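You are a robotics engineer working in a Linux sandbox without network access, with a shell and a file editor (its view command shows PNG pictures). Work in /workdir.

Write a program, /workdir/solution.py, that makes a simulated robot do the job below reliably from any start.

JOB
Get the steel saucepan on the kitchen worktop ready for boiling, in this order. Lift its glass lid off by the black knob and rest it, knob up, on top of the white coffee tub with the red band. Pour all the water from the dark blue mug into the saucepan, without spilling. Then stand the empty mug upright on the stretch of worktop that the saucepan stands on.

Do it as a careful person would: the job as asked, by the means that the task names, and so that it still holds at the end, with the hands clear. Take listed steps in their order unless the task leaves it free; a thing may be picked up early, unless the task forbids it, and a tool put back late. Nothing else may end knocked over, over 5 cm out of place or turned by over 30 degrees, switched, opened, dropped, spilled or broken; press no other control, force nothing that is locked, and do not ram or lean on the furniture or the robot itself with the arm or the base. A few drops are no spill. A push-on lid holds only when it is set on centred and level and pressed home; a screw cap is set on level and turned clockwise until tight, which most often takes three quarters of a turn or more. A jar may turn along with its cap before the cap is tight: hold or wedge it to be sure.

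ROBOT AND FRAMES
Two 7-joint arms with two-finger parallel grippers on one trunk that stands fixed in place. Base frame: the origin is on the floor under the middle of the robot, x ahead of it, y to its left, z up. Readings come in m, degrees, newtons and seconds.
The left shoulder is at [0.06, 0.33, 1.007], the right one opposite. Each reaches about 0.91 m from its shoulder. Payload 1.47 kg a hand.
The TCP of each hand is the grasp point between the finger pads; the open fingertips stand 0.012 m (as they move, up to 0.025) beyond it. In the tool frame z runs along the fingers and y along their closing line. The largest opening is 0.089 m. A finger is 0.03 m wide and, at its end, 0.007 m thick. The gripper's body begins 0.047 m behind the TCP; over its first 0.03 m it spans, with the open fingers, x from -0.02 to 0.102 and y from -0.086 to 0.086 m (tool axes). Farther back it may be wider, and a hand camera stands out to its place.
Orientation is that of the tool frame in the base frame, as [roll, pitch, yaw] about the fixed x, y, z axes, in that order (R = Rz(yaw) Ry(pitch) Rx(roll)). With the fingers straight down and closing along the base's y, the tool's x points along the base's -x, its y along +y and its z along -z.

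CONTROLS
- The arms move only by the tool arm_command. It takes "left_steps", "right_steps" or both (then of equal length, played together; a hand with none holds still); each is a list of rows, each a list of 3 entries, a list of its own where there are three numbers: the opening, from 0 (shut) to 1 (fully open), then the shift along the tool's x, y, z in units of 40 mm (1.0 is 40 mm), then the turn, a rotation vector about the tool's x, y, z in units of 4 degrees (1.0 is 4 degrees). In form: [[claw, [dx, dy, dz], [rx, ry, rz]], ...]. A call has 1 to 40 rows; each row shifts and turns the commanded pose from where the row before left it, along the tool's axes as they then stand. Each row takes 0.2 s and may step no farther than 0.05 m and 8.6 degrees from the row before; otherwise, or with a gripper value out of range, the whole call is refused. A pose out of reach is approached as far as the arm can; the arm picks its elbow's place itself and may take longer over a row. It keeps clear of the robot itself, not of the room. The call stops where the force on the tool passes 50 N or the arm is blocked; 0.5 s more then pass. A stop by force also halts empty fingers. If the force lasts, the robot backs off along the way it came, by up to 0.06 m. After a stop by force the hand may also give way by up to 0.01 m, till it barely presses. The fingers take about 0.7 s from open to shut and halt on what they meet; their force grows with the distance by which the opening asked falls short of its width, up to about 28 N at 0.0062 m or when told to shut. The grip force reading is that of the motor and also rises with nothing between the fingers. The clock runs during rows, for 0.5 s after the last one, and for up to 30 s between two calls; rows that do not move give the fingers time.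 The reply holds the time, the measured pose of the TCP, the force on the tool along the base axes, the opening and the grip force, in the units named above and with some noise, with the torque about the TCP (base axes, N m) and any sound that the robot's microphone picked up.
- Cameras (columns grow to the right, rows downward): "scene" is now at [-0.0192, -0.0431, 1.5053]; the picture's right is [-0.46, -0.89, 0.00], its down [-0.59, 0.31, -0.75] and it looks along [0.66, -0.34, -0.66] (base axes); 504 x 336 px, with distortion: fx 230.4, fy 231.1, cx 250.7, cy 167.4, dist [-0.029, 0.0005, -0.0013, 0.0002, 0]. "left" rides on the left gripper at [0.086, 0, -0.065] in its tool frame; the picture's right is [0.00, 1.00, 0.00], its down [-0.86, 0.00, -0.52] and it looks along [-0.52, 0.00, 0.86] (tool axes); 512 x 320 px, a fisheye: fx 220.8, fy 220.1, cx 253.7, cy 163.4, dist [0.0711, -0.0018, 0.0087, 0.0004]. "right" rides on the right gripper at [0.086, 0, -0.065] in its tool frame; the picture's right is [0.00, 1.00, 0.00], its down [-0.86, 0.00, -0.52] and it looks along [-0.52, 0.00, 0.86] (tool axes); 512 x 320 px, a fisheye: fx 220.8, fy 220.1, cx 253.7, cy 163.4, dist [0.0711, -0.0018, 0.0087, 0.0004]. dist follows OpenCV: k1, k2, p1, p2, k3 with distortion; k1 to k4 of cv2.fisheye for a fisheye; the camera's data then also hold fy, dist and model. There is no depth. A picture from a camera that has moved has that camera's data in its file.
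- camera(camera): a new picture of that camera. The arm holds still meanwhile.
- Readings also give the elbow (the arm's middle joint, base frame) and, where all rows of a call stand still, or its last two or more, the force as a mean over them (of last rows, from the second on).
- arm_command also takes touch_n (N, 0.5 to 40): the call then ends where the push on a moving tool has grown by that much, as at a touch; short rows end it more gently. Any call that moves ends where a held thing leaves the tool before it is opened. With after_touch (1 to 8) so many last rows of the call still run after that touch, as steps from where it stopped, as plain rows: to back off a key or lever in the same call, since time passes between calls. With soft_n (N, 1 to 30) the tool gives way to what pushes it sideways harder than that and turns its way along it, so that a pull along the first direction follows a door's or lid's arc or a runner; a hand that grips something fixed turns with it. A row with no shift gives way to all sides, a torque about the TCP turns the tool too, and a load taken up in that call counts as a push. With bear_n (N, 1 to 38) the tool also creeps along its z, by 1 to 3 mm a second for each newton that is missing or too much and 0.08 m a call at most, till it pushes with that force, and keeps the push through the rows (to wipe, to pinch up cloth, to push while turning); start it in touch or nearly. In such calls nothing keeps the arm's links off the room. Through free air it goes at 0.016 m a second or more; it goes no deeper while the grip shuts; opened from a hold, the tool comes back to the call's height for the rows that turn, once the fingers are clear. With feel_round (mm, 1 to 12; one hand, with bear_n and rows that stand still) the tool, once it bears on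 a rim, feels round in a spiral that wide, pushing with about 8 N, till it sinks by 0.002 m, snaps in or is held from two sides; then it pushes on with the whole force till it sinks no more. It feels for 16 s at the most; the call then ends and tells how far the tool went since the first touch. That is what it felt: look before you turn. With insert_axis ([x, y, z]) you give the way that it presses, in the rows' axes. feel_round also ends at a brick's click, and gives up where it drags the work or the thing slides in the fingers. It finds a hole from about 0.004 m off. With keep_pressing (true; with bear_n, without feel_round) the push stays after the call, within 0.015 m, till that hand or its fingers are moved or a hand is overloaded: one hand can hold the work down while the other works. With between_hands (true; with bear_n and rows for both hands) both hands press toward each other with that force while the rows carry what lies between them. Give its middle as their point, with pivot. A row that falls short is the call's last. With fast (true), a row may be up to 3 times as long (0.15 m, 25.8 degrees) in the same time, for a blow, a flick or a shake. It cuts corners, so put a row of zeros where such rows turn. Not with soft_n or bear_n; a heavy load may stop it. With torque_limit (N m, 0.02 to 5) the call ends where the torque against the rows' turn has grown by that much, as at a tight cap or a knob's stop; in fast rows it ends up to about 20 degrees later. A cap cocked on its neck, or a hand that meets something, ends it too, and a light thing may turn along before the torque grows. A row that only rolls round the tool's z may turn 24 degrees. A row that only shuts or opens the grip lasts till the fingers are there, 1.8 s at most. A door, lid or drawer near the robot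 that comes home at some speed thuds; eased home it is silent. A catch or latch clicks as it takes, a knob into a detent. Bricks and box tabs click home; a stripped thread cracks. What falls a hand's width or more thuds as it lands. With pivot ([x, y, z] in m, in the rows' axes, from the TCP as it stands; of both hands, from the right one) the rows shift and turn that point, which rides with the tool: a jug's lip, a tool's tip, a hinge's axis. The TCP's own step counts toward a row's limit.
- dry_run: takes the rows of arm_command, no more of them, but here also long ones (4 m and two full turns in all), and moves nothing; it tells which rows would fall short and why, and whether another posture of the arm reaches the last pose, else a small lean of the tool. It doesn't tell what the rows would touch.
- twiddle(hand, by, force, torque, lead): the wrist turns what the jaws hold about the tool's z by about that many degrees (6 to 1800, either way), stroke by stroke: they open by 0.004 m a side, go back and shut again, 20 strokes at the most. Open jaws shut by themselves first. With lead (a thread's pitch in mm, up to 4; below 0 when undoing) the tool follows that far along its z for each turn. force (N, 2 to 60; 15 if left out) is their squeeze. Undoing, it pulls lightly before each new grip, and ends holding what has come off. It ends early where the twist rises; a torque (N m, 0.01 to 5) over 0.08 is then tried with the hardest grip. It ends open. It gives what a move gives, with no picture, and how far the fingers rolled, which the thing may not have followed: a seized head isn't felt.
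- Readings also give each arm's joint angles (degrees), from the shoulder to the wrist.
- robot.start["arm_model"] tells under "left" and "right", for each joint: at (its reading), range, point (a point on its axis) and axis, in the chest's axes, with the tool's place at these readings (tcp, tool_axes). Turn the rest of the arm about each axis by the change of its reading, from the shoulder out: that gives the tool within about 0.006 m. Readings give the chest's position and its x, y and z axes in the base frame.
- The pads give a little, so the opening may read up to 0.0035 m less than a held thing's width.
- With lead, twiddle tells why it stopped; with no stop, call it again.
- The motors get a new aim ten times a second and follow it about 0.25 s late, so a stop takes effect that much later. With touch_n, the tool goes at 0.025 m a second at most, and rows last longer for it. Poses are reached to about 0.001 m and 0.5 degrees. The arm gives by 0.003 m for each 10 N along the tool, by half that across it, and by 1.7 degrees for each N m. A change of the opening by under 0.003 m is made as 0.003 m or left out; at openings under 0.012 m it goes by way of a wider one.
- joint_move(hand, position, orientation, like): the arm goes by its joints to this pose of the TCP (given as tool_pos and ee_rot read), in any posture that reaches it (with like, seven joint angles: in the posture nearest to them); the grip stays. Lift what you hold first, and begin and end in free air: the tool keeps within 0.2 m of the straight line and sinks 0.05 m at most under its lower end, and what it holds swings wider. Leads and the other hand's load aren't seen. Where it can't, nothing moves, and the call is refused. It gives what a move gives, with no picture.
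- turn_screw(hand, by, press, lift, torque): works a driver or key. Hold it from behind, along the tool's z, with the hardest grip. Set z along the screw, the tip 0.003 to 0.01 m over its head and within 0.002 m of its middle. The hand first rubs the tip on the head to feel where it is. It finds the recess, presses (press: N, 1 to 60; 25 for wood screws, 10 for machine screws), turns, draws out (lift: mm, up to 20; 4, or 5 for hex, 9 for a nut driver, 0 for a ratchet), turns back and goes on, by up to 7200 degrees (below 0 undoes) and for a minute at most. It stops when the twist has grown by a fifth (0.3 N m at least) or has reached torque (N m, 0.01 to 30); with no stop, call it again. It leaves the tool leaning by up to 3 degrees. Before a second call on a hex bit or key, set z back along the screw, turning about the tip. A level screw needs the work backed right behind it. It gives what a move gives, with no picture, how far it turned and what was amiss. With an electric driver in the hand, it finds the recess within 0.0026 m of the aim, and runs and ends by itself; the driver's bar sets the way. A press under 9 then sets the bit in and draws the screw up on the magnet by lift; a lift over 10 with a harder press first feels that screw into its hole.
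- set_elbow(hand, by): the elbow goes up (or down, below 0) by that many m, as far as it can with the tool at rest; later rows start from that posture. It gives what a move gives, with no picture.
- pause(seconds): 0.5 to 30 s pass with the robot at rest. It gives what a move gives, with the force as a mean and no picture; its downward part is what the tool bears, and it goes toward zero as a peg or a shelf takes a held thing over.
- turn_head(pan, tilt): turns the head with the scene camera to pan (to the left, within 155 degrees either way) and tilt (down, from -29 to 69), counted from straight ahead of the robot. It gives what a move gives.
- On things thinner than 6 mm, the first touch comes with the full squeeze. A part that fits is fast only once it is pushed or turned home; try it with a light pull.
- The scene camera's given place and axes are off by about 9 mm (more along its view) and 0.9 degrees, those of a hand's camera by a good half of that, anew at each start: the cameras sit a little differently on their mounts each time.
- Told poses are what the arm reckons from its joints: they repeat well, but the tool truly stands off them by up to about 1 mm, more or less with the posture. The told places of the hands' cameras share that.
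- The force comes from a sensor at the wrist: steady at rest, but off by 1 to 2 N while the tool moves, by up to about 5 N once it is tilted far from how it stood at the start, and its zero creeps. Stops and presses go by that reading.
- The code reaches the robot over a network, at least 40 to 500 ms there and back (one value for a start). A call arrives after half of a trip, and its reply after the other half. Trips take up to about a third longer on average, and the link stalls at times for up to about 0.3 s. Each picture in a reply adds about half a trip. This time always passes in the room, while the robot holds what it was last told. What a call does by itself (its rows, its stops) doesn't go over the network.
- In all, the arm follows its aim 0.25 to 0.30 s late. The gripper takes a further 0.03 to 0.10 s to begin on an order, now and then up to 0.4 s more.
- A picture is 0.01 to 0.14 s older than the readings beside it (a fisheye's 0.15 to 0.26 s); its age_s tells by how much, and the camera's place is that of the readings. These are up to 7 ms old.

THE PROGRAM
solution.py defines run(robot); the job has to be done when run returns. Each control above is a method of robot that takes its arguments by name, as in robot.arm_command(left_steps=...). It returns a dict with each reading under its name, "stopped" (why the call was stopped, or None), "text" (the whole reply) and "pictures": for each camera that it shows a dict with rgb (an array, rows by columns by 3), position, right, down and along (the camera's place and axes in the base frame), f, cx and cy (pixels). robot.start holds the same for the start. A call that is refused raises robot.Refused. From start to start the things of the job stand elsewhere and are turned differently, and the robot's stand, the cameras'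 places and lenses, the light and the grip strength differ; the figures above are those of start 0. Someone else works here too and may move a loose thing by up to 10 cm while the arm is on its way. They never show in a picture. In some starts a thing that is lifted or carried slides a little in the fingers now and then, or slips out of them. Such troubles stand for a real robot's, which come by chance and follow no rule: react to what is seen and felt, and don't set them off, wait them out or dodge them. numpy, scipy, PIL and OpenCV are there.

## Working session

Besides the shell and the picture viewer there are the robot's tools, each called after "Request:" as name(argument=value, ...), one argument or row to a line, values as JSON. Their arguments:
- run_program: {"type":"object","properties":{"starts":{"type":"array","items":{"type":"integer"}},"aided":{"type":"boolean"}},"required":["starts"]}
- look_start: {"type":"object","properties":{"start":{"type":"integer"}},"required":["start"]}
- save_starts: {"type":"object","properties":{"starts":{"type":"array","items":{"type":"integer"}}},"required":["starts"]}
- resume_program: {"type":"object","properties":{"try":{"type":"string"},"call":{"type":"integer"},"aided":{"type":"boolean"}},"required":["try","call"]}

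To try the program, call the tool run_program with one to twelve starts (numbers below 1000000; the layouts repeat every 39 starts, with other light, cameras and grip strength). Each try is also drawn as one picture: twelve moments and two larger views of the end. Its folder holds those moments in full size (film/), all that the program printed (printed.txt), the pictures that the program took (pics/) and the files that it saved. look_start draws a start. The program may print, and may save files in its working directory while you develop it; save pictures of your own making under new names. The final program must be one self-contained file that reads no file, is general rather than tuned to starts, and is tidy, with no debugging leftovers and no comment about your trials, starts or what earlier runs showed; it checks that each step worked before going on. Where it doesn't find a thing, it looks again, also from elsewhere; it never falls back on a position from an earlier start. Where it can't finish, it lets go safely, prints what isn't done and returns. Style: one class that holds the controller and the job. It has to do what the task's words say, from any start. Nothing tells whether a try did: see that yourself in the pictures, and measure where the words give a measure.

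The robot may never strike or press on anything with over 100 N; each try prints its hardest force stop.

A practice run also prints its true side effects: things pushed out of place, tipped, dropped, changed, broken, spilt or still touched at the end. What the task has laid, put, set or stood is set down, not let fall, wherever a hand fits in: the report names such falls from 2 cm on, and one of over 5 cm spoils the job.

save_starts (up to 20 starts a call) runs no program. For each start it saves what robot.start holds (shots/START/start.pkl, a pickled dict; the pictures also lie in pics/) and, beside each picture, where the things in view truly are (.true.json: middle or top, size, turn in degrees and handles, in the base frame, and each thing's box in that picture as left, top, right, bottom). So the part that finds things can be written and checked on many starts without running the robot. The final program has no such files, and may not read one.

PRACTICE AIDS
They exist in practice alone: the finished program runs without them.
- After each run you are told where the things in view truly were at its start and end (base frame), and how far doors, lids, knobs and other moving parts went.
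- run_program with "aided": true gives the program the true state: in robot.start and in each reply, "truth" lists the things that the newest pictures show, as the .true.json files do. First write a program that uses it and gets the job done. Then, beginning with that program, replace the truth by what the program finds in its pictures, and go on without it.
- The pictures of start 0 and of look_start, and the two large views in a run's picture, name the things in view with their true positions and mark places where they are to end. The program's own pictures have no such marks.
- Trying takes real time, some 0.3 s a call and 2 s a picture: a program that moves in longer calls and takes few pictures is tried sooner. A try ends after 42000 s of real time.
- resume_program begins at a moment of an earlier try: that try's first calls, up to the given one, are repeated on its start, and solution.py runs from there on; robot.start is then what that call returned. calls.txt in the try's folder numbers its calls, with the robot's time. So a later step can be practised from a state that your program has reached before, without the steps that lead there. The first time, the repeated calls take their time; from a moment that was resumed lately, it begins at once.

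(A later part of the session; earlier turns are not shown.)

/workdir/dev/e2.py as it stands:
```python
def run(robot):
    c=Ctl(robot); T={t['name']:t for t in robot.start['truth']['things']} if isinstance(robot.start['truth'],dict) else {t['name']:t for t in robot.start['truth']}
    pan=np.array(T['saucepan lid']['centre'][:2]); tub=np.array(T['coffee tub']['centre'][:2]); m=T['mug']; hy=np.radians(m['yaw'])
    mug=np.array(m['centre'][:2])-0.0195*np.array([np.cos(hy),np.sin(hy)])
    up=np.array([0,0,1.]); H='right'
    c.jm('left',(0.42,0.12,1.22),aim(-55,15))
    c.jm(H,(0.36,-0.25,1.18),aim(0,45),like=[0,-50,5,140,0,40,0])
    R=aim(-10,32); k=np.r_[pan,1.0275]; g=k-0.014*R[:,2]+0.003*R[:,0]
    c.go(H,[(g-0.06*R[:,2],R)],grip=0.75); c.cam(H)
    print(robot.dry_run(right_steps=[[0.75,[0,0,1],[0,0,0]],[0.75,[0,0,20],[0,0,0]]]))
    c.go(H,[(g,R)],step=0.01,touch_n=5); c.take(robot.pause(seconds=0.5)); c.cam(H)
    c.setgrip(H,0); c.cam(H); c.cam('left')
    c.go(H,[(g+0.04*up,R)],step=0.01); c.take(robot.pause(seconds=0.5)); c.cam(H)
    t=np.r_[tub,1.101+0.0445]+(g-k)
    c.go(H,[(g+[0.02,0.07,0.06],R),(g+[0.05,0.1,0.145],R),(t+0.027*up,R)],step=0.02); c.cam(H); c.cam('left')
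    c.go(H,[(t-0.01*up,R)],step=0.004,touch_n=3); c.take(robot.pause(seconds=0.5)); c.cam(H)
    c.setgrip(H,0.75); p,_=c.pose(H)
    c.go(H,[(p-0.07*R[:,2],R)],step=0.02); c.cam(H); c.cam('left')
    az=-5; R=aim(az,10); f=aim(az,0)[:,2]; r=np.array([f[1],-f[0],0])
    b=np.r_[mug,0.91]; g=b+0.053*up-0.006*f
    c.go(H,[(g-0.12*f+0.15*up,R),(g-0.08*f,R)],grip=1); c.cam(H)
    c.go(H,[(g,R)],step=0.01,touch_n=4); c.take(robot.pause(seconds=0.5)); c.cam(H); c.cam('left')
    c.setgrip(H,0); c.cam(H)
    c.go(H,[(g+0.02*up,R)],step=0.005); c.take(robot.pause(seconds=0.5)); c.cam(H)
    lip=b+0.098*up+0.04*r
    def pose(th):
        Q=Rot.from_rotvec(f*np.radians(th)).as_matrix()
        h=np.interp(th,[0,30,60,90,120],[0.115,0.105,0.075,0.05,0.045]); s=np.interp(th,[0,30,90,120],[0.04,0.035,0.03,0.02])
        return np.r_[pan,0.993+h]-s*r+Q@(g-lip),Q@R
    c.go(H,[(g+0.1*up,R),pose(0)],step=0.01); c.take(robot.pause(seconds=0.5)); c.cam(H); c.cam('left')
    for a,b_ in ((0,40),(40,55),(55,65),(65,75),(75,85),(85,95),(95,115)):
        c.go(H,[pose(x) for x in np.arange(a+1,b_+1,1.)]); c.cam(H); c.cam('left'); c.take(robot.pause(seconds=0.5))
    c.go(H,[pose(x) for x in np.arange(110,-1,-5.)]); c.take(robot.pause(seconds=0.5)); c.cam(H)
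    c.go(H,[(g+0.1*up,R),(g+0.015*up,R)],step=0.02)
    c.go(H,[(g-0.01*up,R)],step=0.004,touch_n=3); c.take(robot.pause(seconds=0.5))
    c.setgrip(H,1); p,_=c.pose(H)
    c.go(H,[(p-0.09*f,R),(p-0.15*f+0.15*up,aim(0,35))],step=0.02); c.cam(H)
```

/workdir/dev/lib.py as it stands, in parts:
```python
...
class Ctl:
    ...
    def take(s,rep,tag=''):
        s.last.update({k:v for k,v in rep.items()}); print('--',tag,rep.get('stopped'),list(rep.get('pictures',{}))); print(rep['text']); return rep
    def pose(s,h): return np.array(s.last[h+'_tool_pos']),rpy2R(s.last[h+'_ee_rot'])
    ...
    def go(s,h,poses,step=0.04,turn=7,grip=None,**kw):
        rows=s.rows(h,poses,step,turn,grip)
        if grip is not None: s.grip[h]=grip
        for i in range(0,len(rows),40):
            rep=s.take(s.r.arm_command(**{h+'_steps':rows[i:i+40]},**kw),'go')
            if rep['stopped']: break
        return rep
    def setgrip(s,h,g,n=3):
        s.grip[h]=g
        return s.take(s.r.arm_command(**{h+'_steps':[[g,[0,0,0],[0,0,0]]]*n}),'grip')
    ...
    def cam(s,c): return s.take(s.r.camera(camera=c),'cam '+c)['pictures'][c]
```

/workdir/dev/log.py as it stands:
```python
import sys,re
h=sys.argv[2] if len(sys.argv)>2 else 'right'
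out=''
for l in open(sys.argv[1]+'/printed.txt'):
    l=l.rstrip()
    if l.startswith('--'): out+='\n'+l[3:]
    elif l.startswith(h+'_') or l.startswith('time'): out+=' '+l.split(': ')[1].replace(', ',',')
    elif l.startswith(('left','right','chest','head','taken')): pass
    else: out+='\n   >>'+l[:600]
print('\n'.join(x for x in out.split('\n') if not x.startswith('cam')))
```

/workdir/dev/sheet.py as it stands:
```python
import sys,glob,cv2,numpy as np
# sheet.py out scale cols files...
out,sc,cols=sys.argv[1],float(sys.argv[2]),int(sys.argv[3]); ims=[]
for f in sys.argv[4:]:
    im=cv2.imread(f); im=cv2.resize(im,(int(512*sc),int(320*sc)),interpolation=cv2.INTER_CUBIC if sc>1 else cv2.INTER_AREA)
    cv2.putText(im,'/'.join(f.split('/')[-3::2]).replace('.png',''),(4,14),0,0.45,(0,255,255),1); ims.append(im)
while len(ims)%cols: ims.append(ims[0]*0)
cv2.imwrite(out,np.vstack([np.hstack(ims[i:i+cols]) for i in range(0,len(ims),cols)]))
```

```bash
cd /workdir; python3 dev/log.py runs/006_start4 | cut -c1-260 | grep -v "allow a turn"; F=$(ls runs/006_start4/pics/*.png | grep -v 000_); echo $F | wc -w; python3 dev/sheet.py dev/v.png 1 3 $(echo $F | cut -d' ' -f1-15); python3 dev/sheet.py dev/v2.png 1 3 $(echo $F | cut -d' ' -f16-36)
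```

```text
jm None [] 2.9 [0.2786,-0.275,1.2869] [-180.0,0.0,180.0] [-0.2,-0.1,-0.1] [0.01,-0.03,0.0] 0.0888 0.1 [75.8,-37.8,-24.2,86.6,-18.4,127.2,-135.1] [0.046,-0.473,1.2683]
jm None [] 6.6 [0.3598,-0.2503,1.1799] [179.8,-44.8,0.0] [-0.5,-0.4,0.6] [0.05,0.04,0.07] 0.0888 0.0 [6.4,-65.3,10.0,146.3,-1.4,54.8,14.7] [-0.184,-0.348,1.1759]
go None [] 8.0 [0.4494,-0.3001,1.0692] [-179.3,-57.9,-10.2] [-0.9,-0.8,-0.1] [0.07,-0.05,0.13] 0.0668 0.0 [-10.0,-53.6,18.5,168.3,-6.6,7.5,25.1] [-0.14,-0.2779,1.221]
   >>{'stopped': None, 'text': 'right hand would fall short: row 2 (row 2: joint 1 at its end (1 is at the shoulder); short by 0.265 m and 0.0 degrees; no clear posture reaches the last pose from here)', 'right hand would fall short': 'row 2 (row 2: joint 1 at
go None [] 11.2 [0.4989,-0.3086,1.0385] [-179.6,-58.3,-10.3] [-0.6,-0.5,0.7] [0.06,0.05,0.12] 0.0668 0.1 [-23.8,-37.4,28.3,164.5,-8.2,-7.9,27.5] [-0.059,-0.2501,1.2679]
 None [] 12.3 [0.499,-0.3087,1.0382] [-179.6,-58.3,-10.4] [-0.6,-0.5,0.6] [-0.78,-0.46,0.53] [0.06,0.05,0.11] 0.0668 0.0 [-23.9,-37.3,28.4,164.5,-8.2,-7.9,27.5] [-0.059,-0.2501,1.2679]
grip None [] 14.0 [0.499,-0.3087,1.0384] [179.6,-58.3,-9.7] [-0.9,-0.5,0.7] [-0.75,-0.43,0.59] [0.06,0.01,0.13] 0.0348 27.4 [-24.2,-37.5,28.9,164.4,-8.3,-7.7,27.4] [-0.059,-0.249,1.2681]
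go stopped in row 4 (right hand): the held thing left the tool; the commanded pose is now the measured one [] 16.1 [0.4986,-0.3094,1.0776] [179.6,-58.1,-9.7] [-0.7,-0.4,0.6] [0.06,0.04,0.11] 0.0064 3.4 [-17.9,-40.6,21.9,160.4,-8.1,1.1,24.6] [-0.08,-0.2642,1.26
   >>stopped in row 4 (right hand): the held thing left the tool; the commanded pose is now the measured one
 None [] 17.2 [0.4986,-0.3094,1.0777] [179.6,-58.1,-9.6] [-1.0,-0.4,0.5] [-0.78,-0.28,0.55] [0.05,0.0,0.11] 0.0 20.7 [-17.9,-40.6,21.9,160.4,-8.1,1.1,24.6] [-0.08,-0.2642,1.261]
go stopped in row 1 (right hand): the held thing left the tool; the commanded pose is now the measured one [] 18.1 [0.5026,-0.2954,1.0808] [179.6,-58.1,-9.7] [-0.7,-0.6,0.2] [0.06,-0.01,0.12] 0.0 21.2 [-19.2,-40.5,25.3,158.9,-7.7,2.3,26.7] [-0.0781,-0.258,1.26
   >>stopped in row 1 (right hand): the held thing left the tool; the commanded pose is now the measured one
go None [] 26.9 [0.6539,-0.258,1.1197] [179.6,-58.1,-9.7] [-0.9,-0.3,0.2] [0.04,-0.02,0.08] 0.0 20.6 [-61.5,-17.5,64.8,126.4,-19.2,5.4,38.7] [0.07,-0.2491,1.2929]
go None [] 32.3 [0.7442,-0.2333,1.142] [179.6,-58.1,-9.6] [-0.7,-0.2,0.5] [0.04,0.05,0.08] 0.0 20.3 [-113.7,-19.4,116.5,103.6,-11.7,12.3,33.3] [0.1509,-0.2401,1.276]
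 None [] 33.4 [0.744,-0.2338,1.1421] [179.6,-58.1,-9.6] [-0.8,-0.3,0.5] [-0.71,-0.31,0.53] [0.04,0.03,0.09] 0.0 20.6 [-113.7,-19.4,116.4,103.7,-11.7,12.2,33.3] [0.1509,-0.2401,1.276]
grip None [] 35.3 [0.744,-0.2337,1.1421] [179.6,-58.1,-9.6] [-0.6,-0.3,0.4] [-0.72,-0.34,0.5] [0.04,0.03,0.08] 0.0672 0.1 [-113.7,-19.4,116.4,103.7,-11.7,12.2,33.3] [0.1509,-0.2401,1.276]
go None [] 36.9 [0.6861,-0.2236,1.179] [179.6,-58.1,-9.6] [-0.8,0.0,0.4] [0.02,0.01,0.05] 0.0672 0.2 [-71.4,-10.6,78.7,110.3,-28.4,18.7,44.9] [0.095,-0.2718,1.2971]
go None [] 39.7 [0.5697,-0.1198,0.9633] [-178.1,-80.1,-7.1] [-1.1,-0.7,0.5] [0.04,0.06,0.16] 0.0888 0.0 [-67.7,-77.6,94.3,147.9,-0.3,-29.2,81.7] [-0.0001,-0.0448,1.0661]
go None [] 43.7 [0.6482,-0.1282,0.9633] [179.5,-79.9,-4.5] [-1.1,-0.7,0.6] [0.03,0.08,0.16] 0.0888 0.0 [-84.6,-76.6,96.6,134.2,-1.9,-31.9,79.7] [0.085,-0.0401,1.0691]
 None [] 44.8 [0.6481,-0.1284,0.9635] [179.5,-80.0,-4.4] [-1.0,-0.6,0.6] [-1.07,-0.73,0.51] [0.02,0.08,0.14] 0.0888 0.0 [-84.6,-76.7,96.5,134.2,-1.9,-31.9,79.7] [0.085,-0.0401,1.0691]
grip None [] 46.6 [0.648,-0.1282,0.9635] [179.5,-80.0,-4.4] [-2.2,-0.8,0.5] [-1.16,-0.72,0.63] [0.09,0.04,0.19] 0.0804 27.9 [-84.6,-76.6,96.5,134.2,-1.9,-32.0,79.7] [0.085,-0.0401,1.0691]
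go None [] 48.2 [0.6494,-0.1286,0.9835] [179.5,-79.8,-4.5] [-0.7,-0.6,-3.7] [0.02,0.15,0.12] 0.0804 27.2 [-84.2,-73.2,94.6,134.1,-4.2,-31.1,78.0] [0.084,-0.044,1.0881]
 None [] 49.3 [0.6494,-0.1287,0.9833] [179.3,-79.8,-4.3] [-1.0,-0.7,-3.8] [-0.91,-0.67,-3.84] [0.02,0.13,0.14] 0.0804 28.1 [-84.3,-73.3,94.6,134.1,-4.2,-31.1,78.0] [0.0841,-0.044,1.087]
go None [] 55.2 [0.5096,-0.2294,1.0617] [179.6,-79.8,-4.5] [-0.8,-0.6,-3.7] [0.02,0.14,0.13] 0.0804 27.5 [-58.3,-61.6,65.1,165.3,-20.4,-39.1,68.2] [-0.0291,-0.095,1.1662]
 None [] 56.3 [0.5097,-0.2296,1.0618] [179.5,-79.8,-4.4] [-1.1,-0.7,-3.8] [-0.99,-0.77,-3.73] [0.02,0.13,0.14] 0.0804 27.9 [-58.3,-61.5,65.1,165.3,-20.4,-39.1,68.2] [-0.0291,-0.095,1.1662]
go None [] 65.1 [0.5101,-0.2173,1.0801] [-101.3,-49.2,-80.4] [-1.0,-0.5,-3.8] [-0.02,0.14,0.11] 0.0796 26.1 [-54.0,-48.0,65.1,165.7,-6.8,-45.2,87.2] [-0.0209,-0.1382,1.219]
 None [] 66.6 [0.5101,-0.2172,1.08] [-101.4,-49.2,-80.4] [-1.0,-0.7,-3.7] [-1.07,-0.66,-3.75] [-0.03,0.14,0.13] 0.0796 25.6 [-54.0,-48.0,65.1,165.7,-6.8,-45.2,87.2] [-0.0209,-0.1382,1.219]
go None [] 70.2 [0.5112,-0.2184,1.0794] [-96.9,-34.3,-82.6] [-1.3,-0.9,-3.7] [-0.02,0.15,0.16] 0.0796 26.1 [-55.9,-41.3,67.6,165.8,-2.5,-51.6,94.6] [-0.0,-0.1549,1.24]
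 None [] 71.6 [0.5112,-0.2183,1.0794] [-96.9,-34.3,-82.6] [-1.2,-0.8,-3.7] [-1.23,-0.78,-3.7] [-0.03,0.16,0.14] 0.0796 26.3 [-55.9,-41.3,67.6,165.8,-2.5,-51.6,94.7] [-0.0,-0.1549,1.24]
go None [] 74.2 [0.5111,-0.2204,1.0814] [-95.1,-24.6,-83.9] [-1.1,-0.7,-3.6] [-0.04,0.15,0.12] 0.0788 23.8 [-55.2,-37.1,68.1,165.9,1.0,-54.1,99.0] [0.008,-0.17,1.2521]
 None [] 75.5 [0.511,-0.2205,1.0814] [-95.1,-24.7,-83.9] [-1.2,-0.8,-3.4] [-1.12,-0.77,-3.59] [-0.04,0.16,0.13] 0.0788 24.5 [-55.3,-37.1,68.1,165.9,1.0,-54.1,99.0] [0.008,-0.17,1.2521]
go None [] 78.1 [0.5106,-0.2257,1.0829] [-92.3,-14.7,-84.9] [-1.3,-0.7,-3.0] [-0.03,0.16,0.13] 0.0788 23.8 [-58.0,-32.8,71.3,166.1,4.2,-59.7,104.2] [0.0262,-0.181,1.2631]
 None [] 79.5 [0.5106,-0.2256,1.0829] [-92.3,-14.8,-84.9] [-1.3,-0.7,-2.8] [-1.23,-0.72,-2.95] [-0.03,0.18,0.13] 0.0788 23.9 [-57.9,-32.8,71.2,166.1,4.1,-59.7,104.2] [0.025,-0.1812,1.2622]
go None [] 82.1 [0.5095,-0.2331,1.0825] [-91.0,-5.1,-84.7] [-1.2,-0.8,-2.5] [-0.04,0.16,0.14] 0.0788 23.7 [-59.7,-27.3,72.4,166.2,5.1,-64.2,108.8] [0.042,-0.2009,1.2751]
 None [] 83.4 [0.5096,-0.2329,1.0825] [-91.0,-5.1,-84.7] [-1.1,-0.6,-2.4] [-1.09,-0.69,-2.42] [-0.04,0.17,0.12] 0.0788 23.3 [-59.6,-27.3,72.4,166.2,5.1,-64.1,108.8] [0.042,-0.2009,1.2751]
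go None [] 86.0 [0.5093,-0.2407,1.086] [-89.3,4.9,-85.0] [-1.4,-0.7,-2.3] [-0.04,0.17,0.13] 0.0788 23.4 [-59.9,-21.8,73.1,166.1,7.4,-67.8,113.0] [0.056,-0.2229,1.285]
 None [] 87.4 [0.5092,-0.2406,1.0861] [-89.2,4.8,-85.0] [-1.3,-0.7,-2.1] [-1.34,-0.77,-2.25] [-0.04,0.19,0.12] 0.0788 24.0 [-60.0,-21.9,73.2,166.1,7.4,-67.8,112.9] [0.056,-0.2229,1.285]
go None [] 92.1 [0.5068,-0.2649,1.0933] [-85.3,24.9,-83.9] [-1.5,0.0,-2.3] [-0.04,0.19,0.07] 0.0788 23.6 [-61.4,-12.1,71.8,166.2,6.8,-75.4,124.4] [0.0818,-0.2658,1.297]
 None [] 93.7 [0.5071,-0.2651,1.0933] [-85.4,24.9,-84.0] [-1.4,-0.6,-2.0] [-1.4,-0.72,-2.24] [-0.04,0.22,0.12] 0.0788 23.9 [-61.3,-12.3,71.7,166.1,6.8,-75.3,124.4] [0.081,-0.2659,1.2971]
go None [] 98.8 [0.5094,-0.2304,1.0632] [-179.3,-79.7,-5.7] [-1.1,0.0,-1.8] [0.02,0.1,0.11] 0.0788 24.4 [-58.6,-62.1,64.2,165.1,-22.3,-39.2,69.8] [-0.0291,-0.094,1.164]
 None [] 99.9 [0.5094,-0.2304,1.0632] [-179.3,-79.7,-5.7] [-1.3,-0.3,-0.3] [-1.24,-0.22,-0.74] [-0.04,0.14,0.09] 0.0788 24.2 [-58.6,-62.0,64.2,165.1,-22.3,-39.2,69.8] [-0.029,-0.0942,1.1651]
go None [] 103.5 [0.6506,-0.1294,0.9779] [-179.9,-80.2,-5.1] [-1.4,-0.7,-2.3] [0.03,0.11,0.15] 0.0792 25.2 [-84.6,-75.6,94.4,133.9,-5.2,-31.6,81.2] [0.0849,-0.042,1.076]
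go stopped in row 3 (right hand): the force on the tool changed by as much as was asked; the commanded pose now lies on the row's line, as far along as the tool got [] 104.7 [0.6499,-0.1285,0.9757] [-179.1,-80.2,-5.8] [-1.3,-0.5,0.2] [0.11,0.04,0.12] 0.0792 25
   >>stopped in row 3 (right hand): the force on the tool changed by as much as was asked; the commanded pose now lies on the row's line, as far along as the tool got
 None [] 105.8 [0.6499,-0.1285,0.9757] [-179.0,-80.2,-6.0] [-1.3,-0.3,0.8] [-1.19,-0.5,0.55] [0.12,0.08,0.09] 0.0792 24.7 [-84.5,-76.0,94.7,133.9,-4.6,-31.6,81.2] [0.085,-0.0411,1.0739]
grip None [] 107.1 [0.6499,-0.1285,0.9757] [178.1,-80.1,-3.2] [-1.2,-0.6,0.7] [-1.25,-0.55,0.65] [0.04,0.09,0.14] 0.0888 0.1 [-84.4,-76.0,94.6,133.9,-4.9,-31.4,80.9] [0.0838,-0.041,1.074]
go None [] 110.5 [0.501,-0.1161,1.1249] [-179.6,-55.1,-0.2] [-1.1,0.3,0.2] [-0.01,-0.04,-0.02] 0.0888 0.1 [-7.9,-33.6,34.3,140.6,-19.1,18.9,45.6] [-0.061,-0.2828,1.2749]
33
```

View /workdir/dev/v.png

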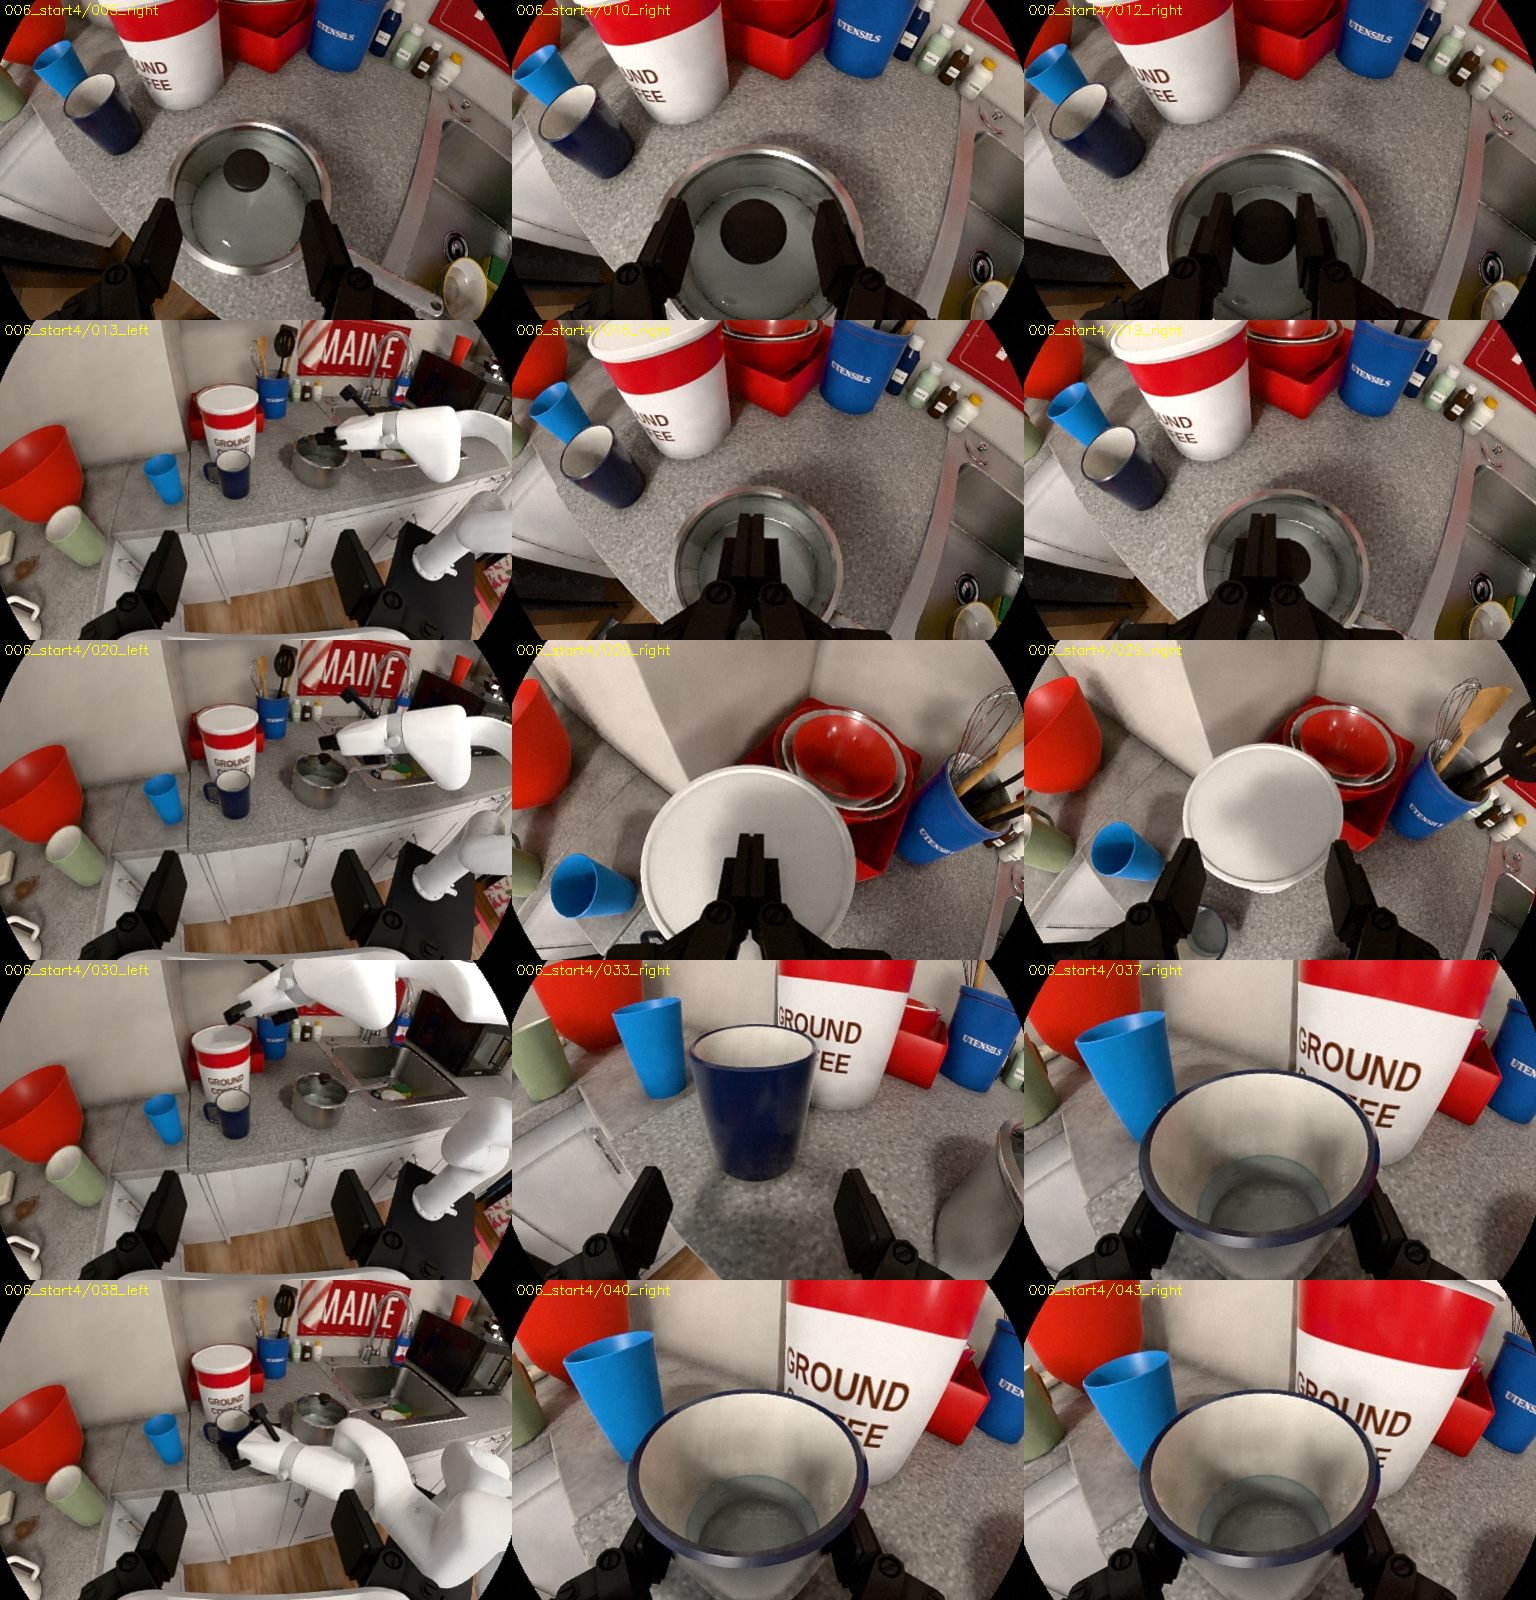

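View /workdir/dev/v2.png

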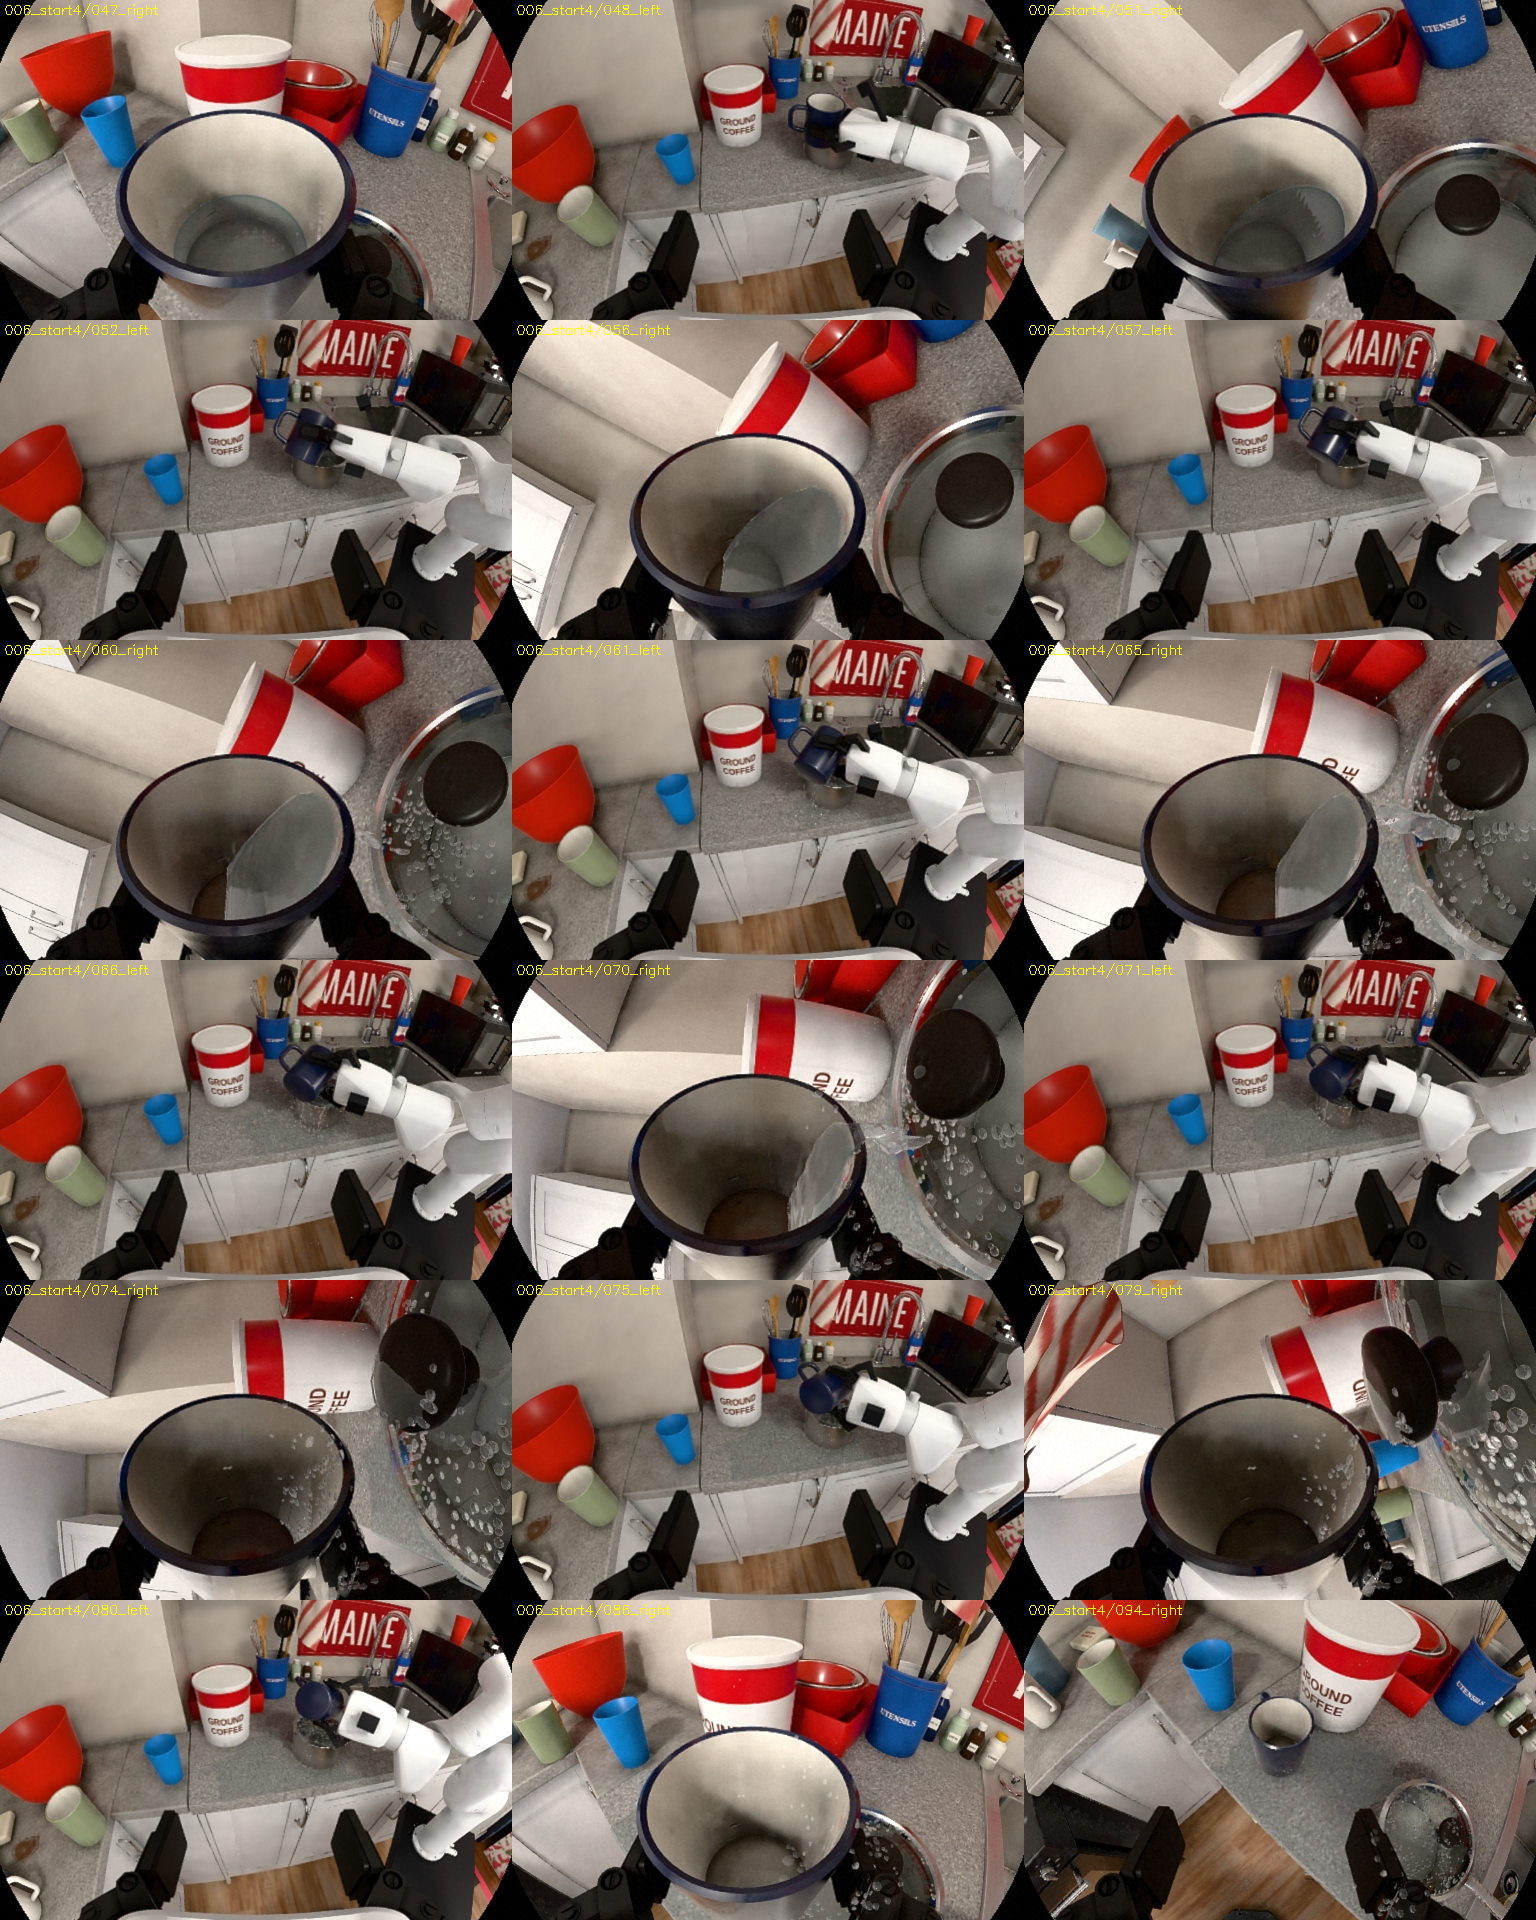

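```bash
cd /workdir; python3 - <<'E'
s=open('dev/lib.py').read()
s=s.replace("""print('--',tag,rep.get('stopped'),list(rep.get('pictures',{}))); print(rep['text']); return rep""","""L=s.last
        if not tag.startswith('cam'): print(tag,L['time_s'],L['right_tool_pos'],'F',L['right_ft_force'],'T',L['right_wrist_torque'],'w',L['right_gripper_width'],L['right_grip_force'],[int(x) for x in L['right_joint angles']],(rep.get('stopped') or '')[:70],{k:v for k,v in rep.items() if 'sound' in k or 'hear' in k} or '')
        return rep""")
open('dev/lib.py','w').write(s)
s=open('dev/e2.py').read()
a=s.index("    c.go(H,[(g-0.06*R[:,2],R)],grip=0.75)"); b=s.index("    t=np.r_[tub")
s=s[:a]+'''    for n in range(3):
        c.go(H,[(g-0.06*R[:,2],R)],grip=0.75)
        c.go(H,[(g,R)],step=0.01,touch_n=5)
        c.setgrip(H,0)
        for dz in (0.004,0.012,0.024,0.04):
            rep=c.go(H,[(g+dz*up,R)],step=0.004); c.take(robot.pause(seconds=0.5))
            if rep['stopped']: print(rep['text'][-300:]); break
        c.cam(H)
        if c.last['right_gripper_width']>0.03: break
        c.setgrip(H,0.75)
    else: return
'''+s[b:]
s=s.replace("c.go(H,[(t-0.01*up,R)],step=0.004,touch_n=3)","\n    if c.last['right_gripper_width']<0.03: return\n    c.go(H,[(t-0.01*up,R)],step=0.004,touch_n=3)")
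s=s.replace("((0,40),(40,55),(55,65),(65,75),(75,85),(85,95),(95,115))","((0,40),(40,60),(60,70),(70,80),(80,90),(90,115))").replace("c.cam(H); c.cam('left'); c.take(robot.pause(seconds=0.5))","c.cam(H); c.take(robot.pause(seconds=0.5))")
s=s.replace("step=0.02); c.cam(H)\n","step=0.02); c.cam(H); print('.'*1500)\n") if False else s
open('dev/e2.py','w').write(s)
E
cat dev/lib.py dev/e2.py > solution.py
```

```text
(no output)
```

Request:
run_program(
  starts=[4,16],
  aided=true,
)

```text
start 4: the program ran to its end; ended at 24 s after 17 calls; force stops 0; side effects: none; picture: runs/007_start4/film.png
truly, at the start (base frame, m): saucepan lid middle [0.509, -0.311, 1.008], turned -135.0 degrees; coffee tub middle [0.753, -0.237, 1.004], turned -135.0 degrees; mug middle [0.672, -0.119, 0.959], turned 30.0 degrees; saucepan middle [0.459, -0.361, 0.951], turned -135.0 degrees; left kitchen worktop top [0.715, -0.371, 0.91], turned -135.0 degrees; striped dish towel middle [0.593, -0.397, 1.379], its own corners [[0.585, -0.381, 1.164], [0.586, -0.437, 1.18], [0.524, -0.379, 1.581], [0.644, -0.375, 1.492]], 14% lying open; plastic cup middle [0.778, -0.014, 0.965], turned -135.0 degrees; lid middle [0.753, -0.237, 1.096], turned -135.0 degrees
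truly, at the end (base frame, m): saucepan lid middle [0.514, -0.282, 1.014], turned -130.0 degrees; coffee tub middle [0.753, -0.237, 1.004], turned -135.0 degrees; mug middle [0.672, -0.119, 0.959], turned 30.0 degrees; saucepan middle [0.459, -0.36, 0.951], turned -135.0 degrees; left kitchen worktop top [0.715, -0.371, 0.91], turned -135.0 degrees; lid middle [0.753, -0.237, 1.096], turned -135.0 degrees; striped dish towel middle [0.593, -0.397, 1.379], its own corners [[0.585, -0.381, 1.164], [0.586, -0.437, 1.18], [0.524, -0.379, 1.581], [0.644, -0.375, 1.492]], 14% lying open; slotted spoon middle [0.752, -0.509, 1.081], turned 150.0 degrees; plastic cup middle [0.778, -0.014, 0.965], turned -135.0 degrees; wooden spatula middle [0.802, -0.489, 1.068], turned 90.0 degrees; wooden spoon middle [0.763, -0.57, 1.068], turned -136.0 degrees; whisk middle [0.824, -0.514, 1.064], turned 71.0 degrees; utensil crock middle [0.797, -0.536, 0.99], turned -135.0 degrees; mixing bowl middle [0.916, -0.392, 0.972], turned -135.0 degrees; mixing bowl middle [0.916, -0.392, 0.968], turned -135.0 degrees; mixing bowl middle [0.916, -0.392, 0.965], turned -135.0 degrees
jm 2.9 [0.2786, -0.275, 1.2869] F [-0.2, -0.1, -0.1] T [0.01, -0.03, 0.0] w 0.0888 0.1 [75, -37, -24, 86, -18, 127, -135]  
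jm 6.6 [0.3598, -0.2503, 1.1799] F [-0.5, -0.4, 0.6] T [0.05, 0.04, 0.07] w 0.0888 0.0 [6, -65, 10, 146, -1, 54, 14]  
go 8.0 [0.4497, -0.2999, 1.0697] F [-0.6, -0.5, 0.6] T [0.07, 0.03, 0.1] w 0.0668 0.0 [-10, -53, 19, 168, -6, 7, 25]  
go 11.0 [0.4986, -0.3088, 1.0373] F [-0.8, -0.5, 0.6] T [0.06, 0.05, 0.1] w 0.0668 0.1 [-23, -37, 28, 164, -8, -8, 27]  
grip 12.6 [0.4985, -0.3092, 1.0376] F [-0.9, -0.5, 0.6] T [0.03, 0.07, 0.08] w 0.0348 27.9 [-24, -37, 28, 164, -8, -7, 27]  
go 13.4 [0.4987, -0.3091, 1.0397] F [-0.8, -0.6, -1.3] T [0.07, 0.05, 0.12] w 0.0348 27.6 [-22, -37, 27, 164, -8, -6, 26]  
 14.4 [0.4992, -0.3086, 1.0406] F [-0.7, -0.5, -1.4] T [0.07, 0.03, 0.11] w 0.0348 28.0 [-22, -37, 27, 163, -8, -6, 26]  
go 15.7 [0.499, -0.3097, 1.0507] F [-0.8, -0.1, -1.4] T [0.04, 0.02, 0.06] w 0.0348 28.1 [-21, -38, 26, 163, -8, -4, 26]  
 16.7 [0.4987, -0.3099, 1.0502] F [-0.6, -0.4, -1.2] T [0.06, 0.07, 0.09] w 0.0348 28.0 [-21, -38, 26, 163, -8, -4, 26]  
go 17.9 [0.4984, -0.3087, 1.0614] F [-0.6, -0.5, -1.3] T [0.06, 0.05, 0.11] w 0.0348 27.8 [-19, -39, 24, 162, -7, -2, 25]  
 19.0 [0.4985, -0.3087, 1.061] F [-0.7, -0.4, -1.3] T [0.05, 0.05, 0.1] w 0.0348 28.0 [-20, -39, 24, 162, -7, -2, 25]  
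go 20.6 [0.4988, -0.3092, 1.0782] F [-0.7, -0.4, -1.4] T [0.05, 0.03, 0.09] w 0.0348 27.5 [-17, -40, 21, 160, -8, 1, 24]  
 21.7 [0.4988, -0.3093, 1.0776] F [-0.7, -0.3, -1.3] T [0.05, 0.05, 0.08] w 0.0348 27.4 [-17, -40, 21, 160, -8, 1, 24]  
go 23.4 [0.5238, -0.2346, 1.1117] F [-0.7, -0.4, 0.7] T [0.06, 0.06, 0.09] w 0.0 22.5 [-23, -39, 36, 149, -6, 9, 33] stopped in row 5 (right hand): the held thing left the tool; the comma

start 16: the program ran to its end; ended at 108 s after 66 calls; force stops 0; side effects: spilled 8 ml or g; something was spilt; picture: runs/007_start16/film.png
truly, at the start (base frame, m): saucepan lid middle [0.509, -0.311, 1.008], turned -135.0 degrees; coffee tub middle [0.753, -0.237, 1.004], turned -135.0 degrees; mug middle [0.629, -0.134, 0.959], turned 21.0 degrees; saucepan middle [0.459, -0.361, 0.951], turned -135.0 degrees; left kitchen worktop top [0.715, -0.371, 0.91], turned -135.0 degrees; striped dish towel middle [0.593, -0.397, 1.379], its own corners [[0.585, -0.381, 1.164], [0.586, -0.437, 1.18], [0.524, -0.379, 1.581], [0.644, -0.375, 1.492]], 14% lying open; lid middle [0.753, -0.237, 1.096], turned -135.0 degrees; plastic cup middle [0.778, -0.014, 0.965], turned -135.0 degrees
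truly, at the end (base frame, m): saucepan lid middle [0.751, -0.237, 1.126], turned -135.0 degrees; coffee tub middle [0.753, -0.237, 1.004], turned -135.0 degrees; mug middle [0.625, -0.134, 0.959], turned 22.0 degrees; saucepan middle [0.459, -0.361, 0.951], turned -135.0 degrees; left kitchen worktop top [0.715, -0.371, 0.91], turned -135.0 degrees; lid middle [0.753, -0.237, 1.096], turned -135.0 degrees; plastic cup middle [0.778, -0.014, 0.965], turned -135.0 degrees; striped dish towel middle [0.593, -0.397, 1.379], its own corners [[0.585, -0.381, 1.164], [0.586, -0.437, 1.18], [0.524, -0.379, 1.581], [0.644, -0.375, 1.492]], 14% lying open
06, 0.1, -0.4] w 0.0792 27.0 [-52, -53, 67, 166, -3, -36, 50]  
go 64.5 [0.5103, -0.2173, 1.0794] F [-0.5, 2.7, -3.6] T [-0.11, 0.12, -0.39] w 0.0792 27.6 [-47, -37, 65, 165, 6, -45, 70]  
 65.8 [0.5104, -0.2169, 1.0799] F [-0.3, 2.8, -3.3] T [-0.12, 0.16, -0.4] w 0.0792 28.4 [-47, -37, 64, 165, 6, -45, 70]  
go 70.5 [0.511, -0.2193, 1.0798] F [-0.7, 3.2, -3.2] T [-0.13, 0.17, -0.48] w 0.0792 27.7 [-47, -27, 66, 165, 10, -54, 79]  
 71.7 [0.5109, -0.2196, 1.0797] F [-0.3, 3.1, -3.2] T [-0.14, 0.18, -0.47] w 0.0792 28.1 [-47, -27, 66, 165, 10, -54, 79]  
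go 74.4 [0.5111, -0.2229, 1.0817] F [-0.1, 3.6, -2.9] T [-0.12, 0.2, -0.51] w 0.0792 28.1 [-45, -22, 64, 165, 12, -58, 85]  
 75.7 [0.5111, -0.2233, 1.0821] F [-0.3, 3.2, -2.8] T [-0.12, 0.18, -0.49] w 0.0792 27.5 [-45, -22, 64, 165, 12, -58, 85]  
go 78.3 [0.5096, -0.2285, 1.0826] F [-0.3, 3.1, -2.2] T [-0.11, 0.2, -0.44] w 0.0792 27.9 [-46, -17, 65, 165, 13, -63, 91]  
 79.6 [0.5095, -0.2285, 1.0827] F [-0.2, 3.1, -2.1] T [-0.1, 0.21, -0.44] w 0.0792 28.2 [-46, -17, 65, 165, 13, -63, 91]  
go 82.2 [0.5097, -0.2362, 1.0828] F [-0.4, 3.2, -1.7] T [-0.05, 0.21, -0.46] w 0.0788 27.8 [-46, -11, 65, 165, 13, -69, 95]  
 83.5 [0.5097, -0.236, 1.0828] F [-0.3, 3.0, -1.7] T [-0.05, 0.21, -0.44] w 0.0788 27.4 [-46, -11, 65, 165, 13, -69, 95]  
go 89.1 [0.507, -0.2652, 1.0937] F [0.0, 3.2, -1.5] T [-0.02, 0.22, -0.47] w 0.0788 27.6 [-43, -7, 56, 166, 8, -75, 117]  
 90.4 [0.5071, -0.265, 1.0938] F [-0.1, 3.3, -1.6] T [-0.01, 0.21, -0.49] w 0.0788 28.0 [-43, -7, 56, 166, 8, -75, 117]  
go 95.8 [0.5097, -0.2308, 1.0629] F [-0.8, 2.4, -2.0] T [-0.05, 0.12, -0.37] w 0.0788 27.7 [-52, -51, 67, 166, -2, -37, 49]  
 96.9 [0.5098, -0.2305, 1.0631] F [-0.8, 2.5, -2.0] T [-0.05, 0.12, -0.38] w 0.0788 27.6 [-52, -51, 67, 166, -2, -37, 49]  
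go 100.1 [0.6055, -0.1409, 0.9769] F [-0.5, 2.6, -1.9] T [-0.06, 0.14, -0.38] w 0.0788 27.4 [-77, -67, 98, 143, 10, -34, 62]  
go 101.4 [0.6054, -0.1408, 0.9737] F [-0.4, 2.5, -1.6] T [-0.05, 0.08, -0.36] w 0.0788 27.8 [-77, -67, 99, 143, 10, -34, 63] stopped in row 3 (right hand): the force on the tool changed by as muc 
 102.5 [0.6046, -0.1406, 0.9736] F [-0.3, 2.6, -1.3] T [-0.04, 0.07, -0.37] w 0.0788 27.7 [-77, -68, 99, 143, 11, -34, 63]  
grip 104.1 [0.6046, -0.1406, 0.9736] F [-0.5, 2.6, 0.8] T [-0.03, 0.07, -0.37] w 0.0888 0.1 [-77, -68, 99, 143, 11, -34, 63]  
go 107.7 [0.4561, -0.1273, 1.1243] F [-0.6, 2.0, 0.1] T [-0.16, -0.07, -0.25] w 0.0888 0.0 [-9, -47, 38, 147, 3, 22, 29]
```

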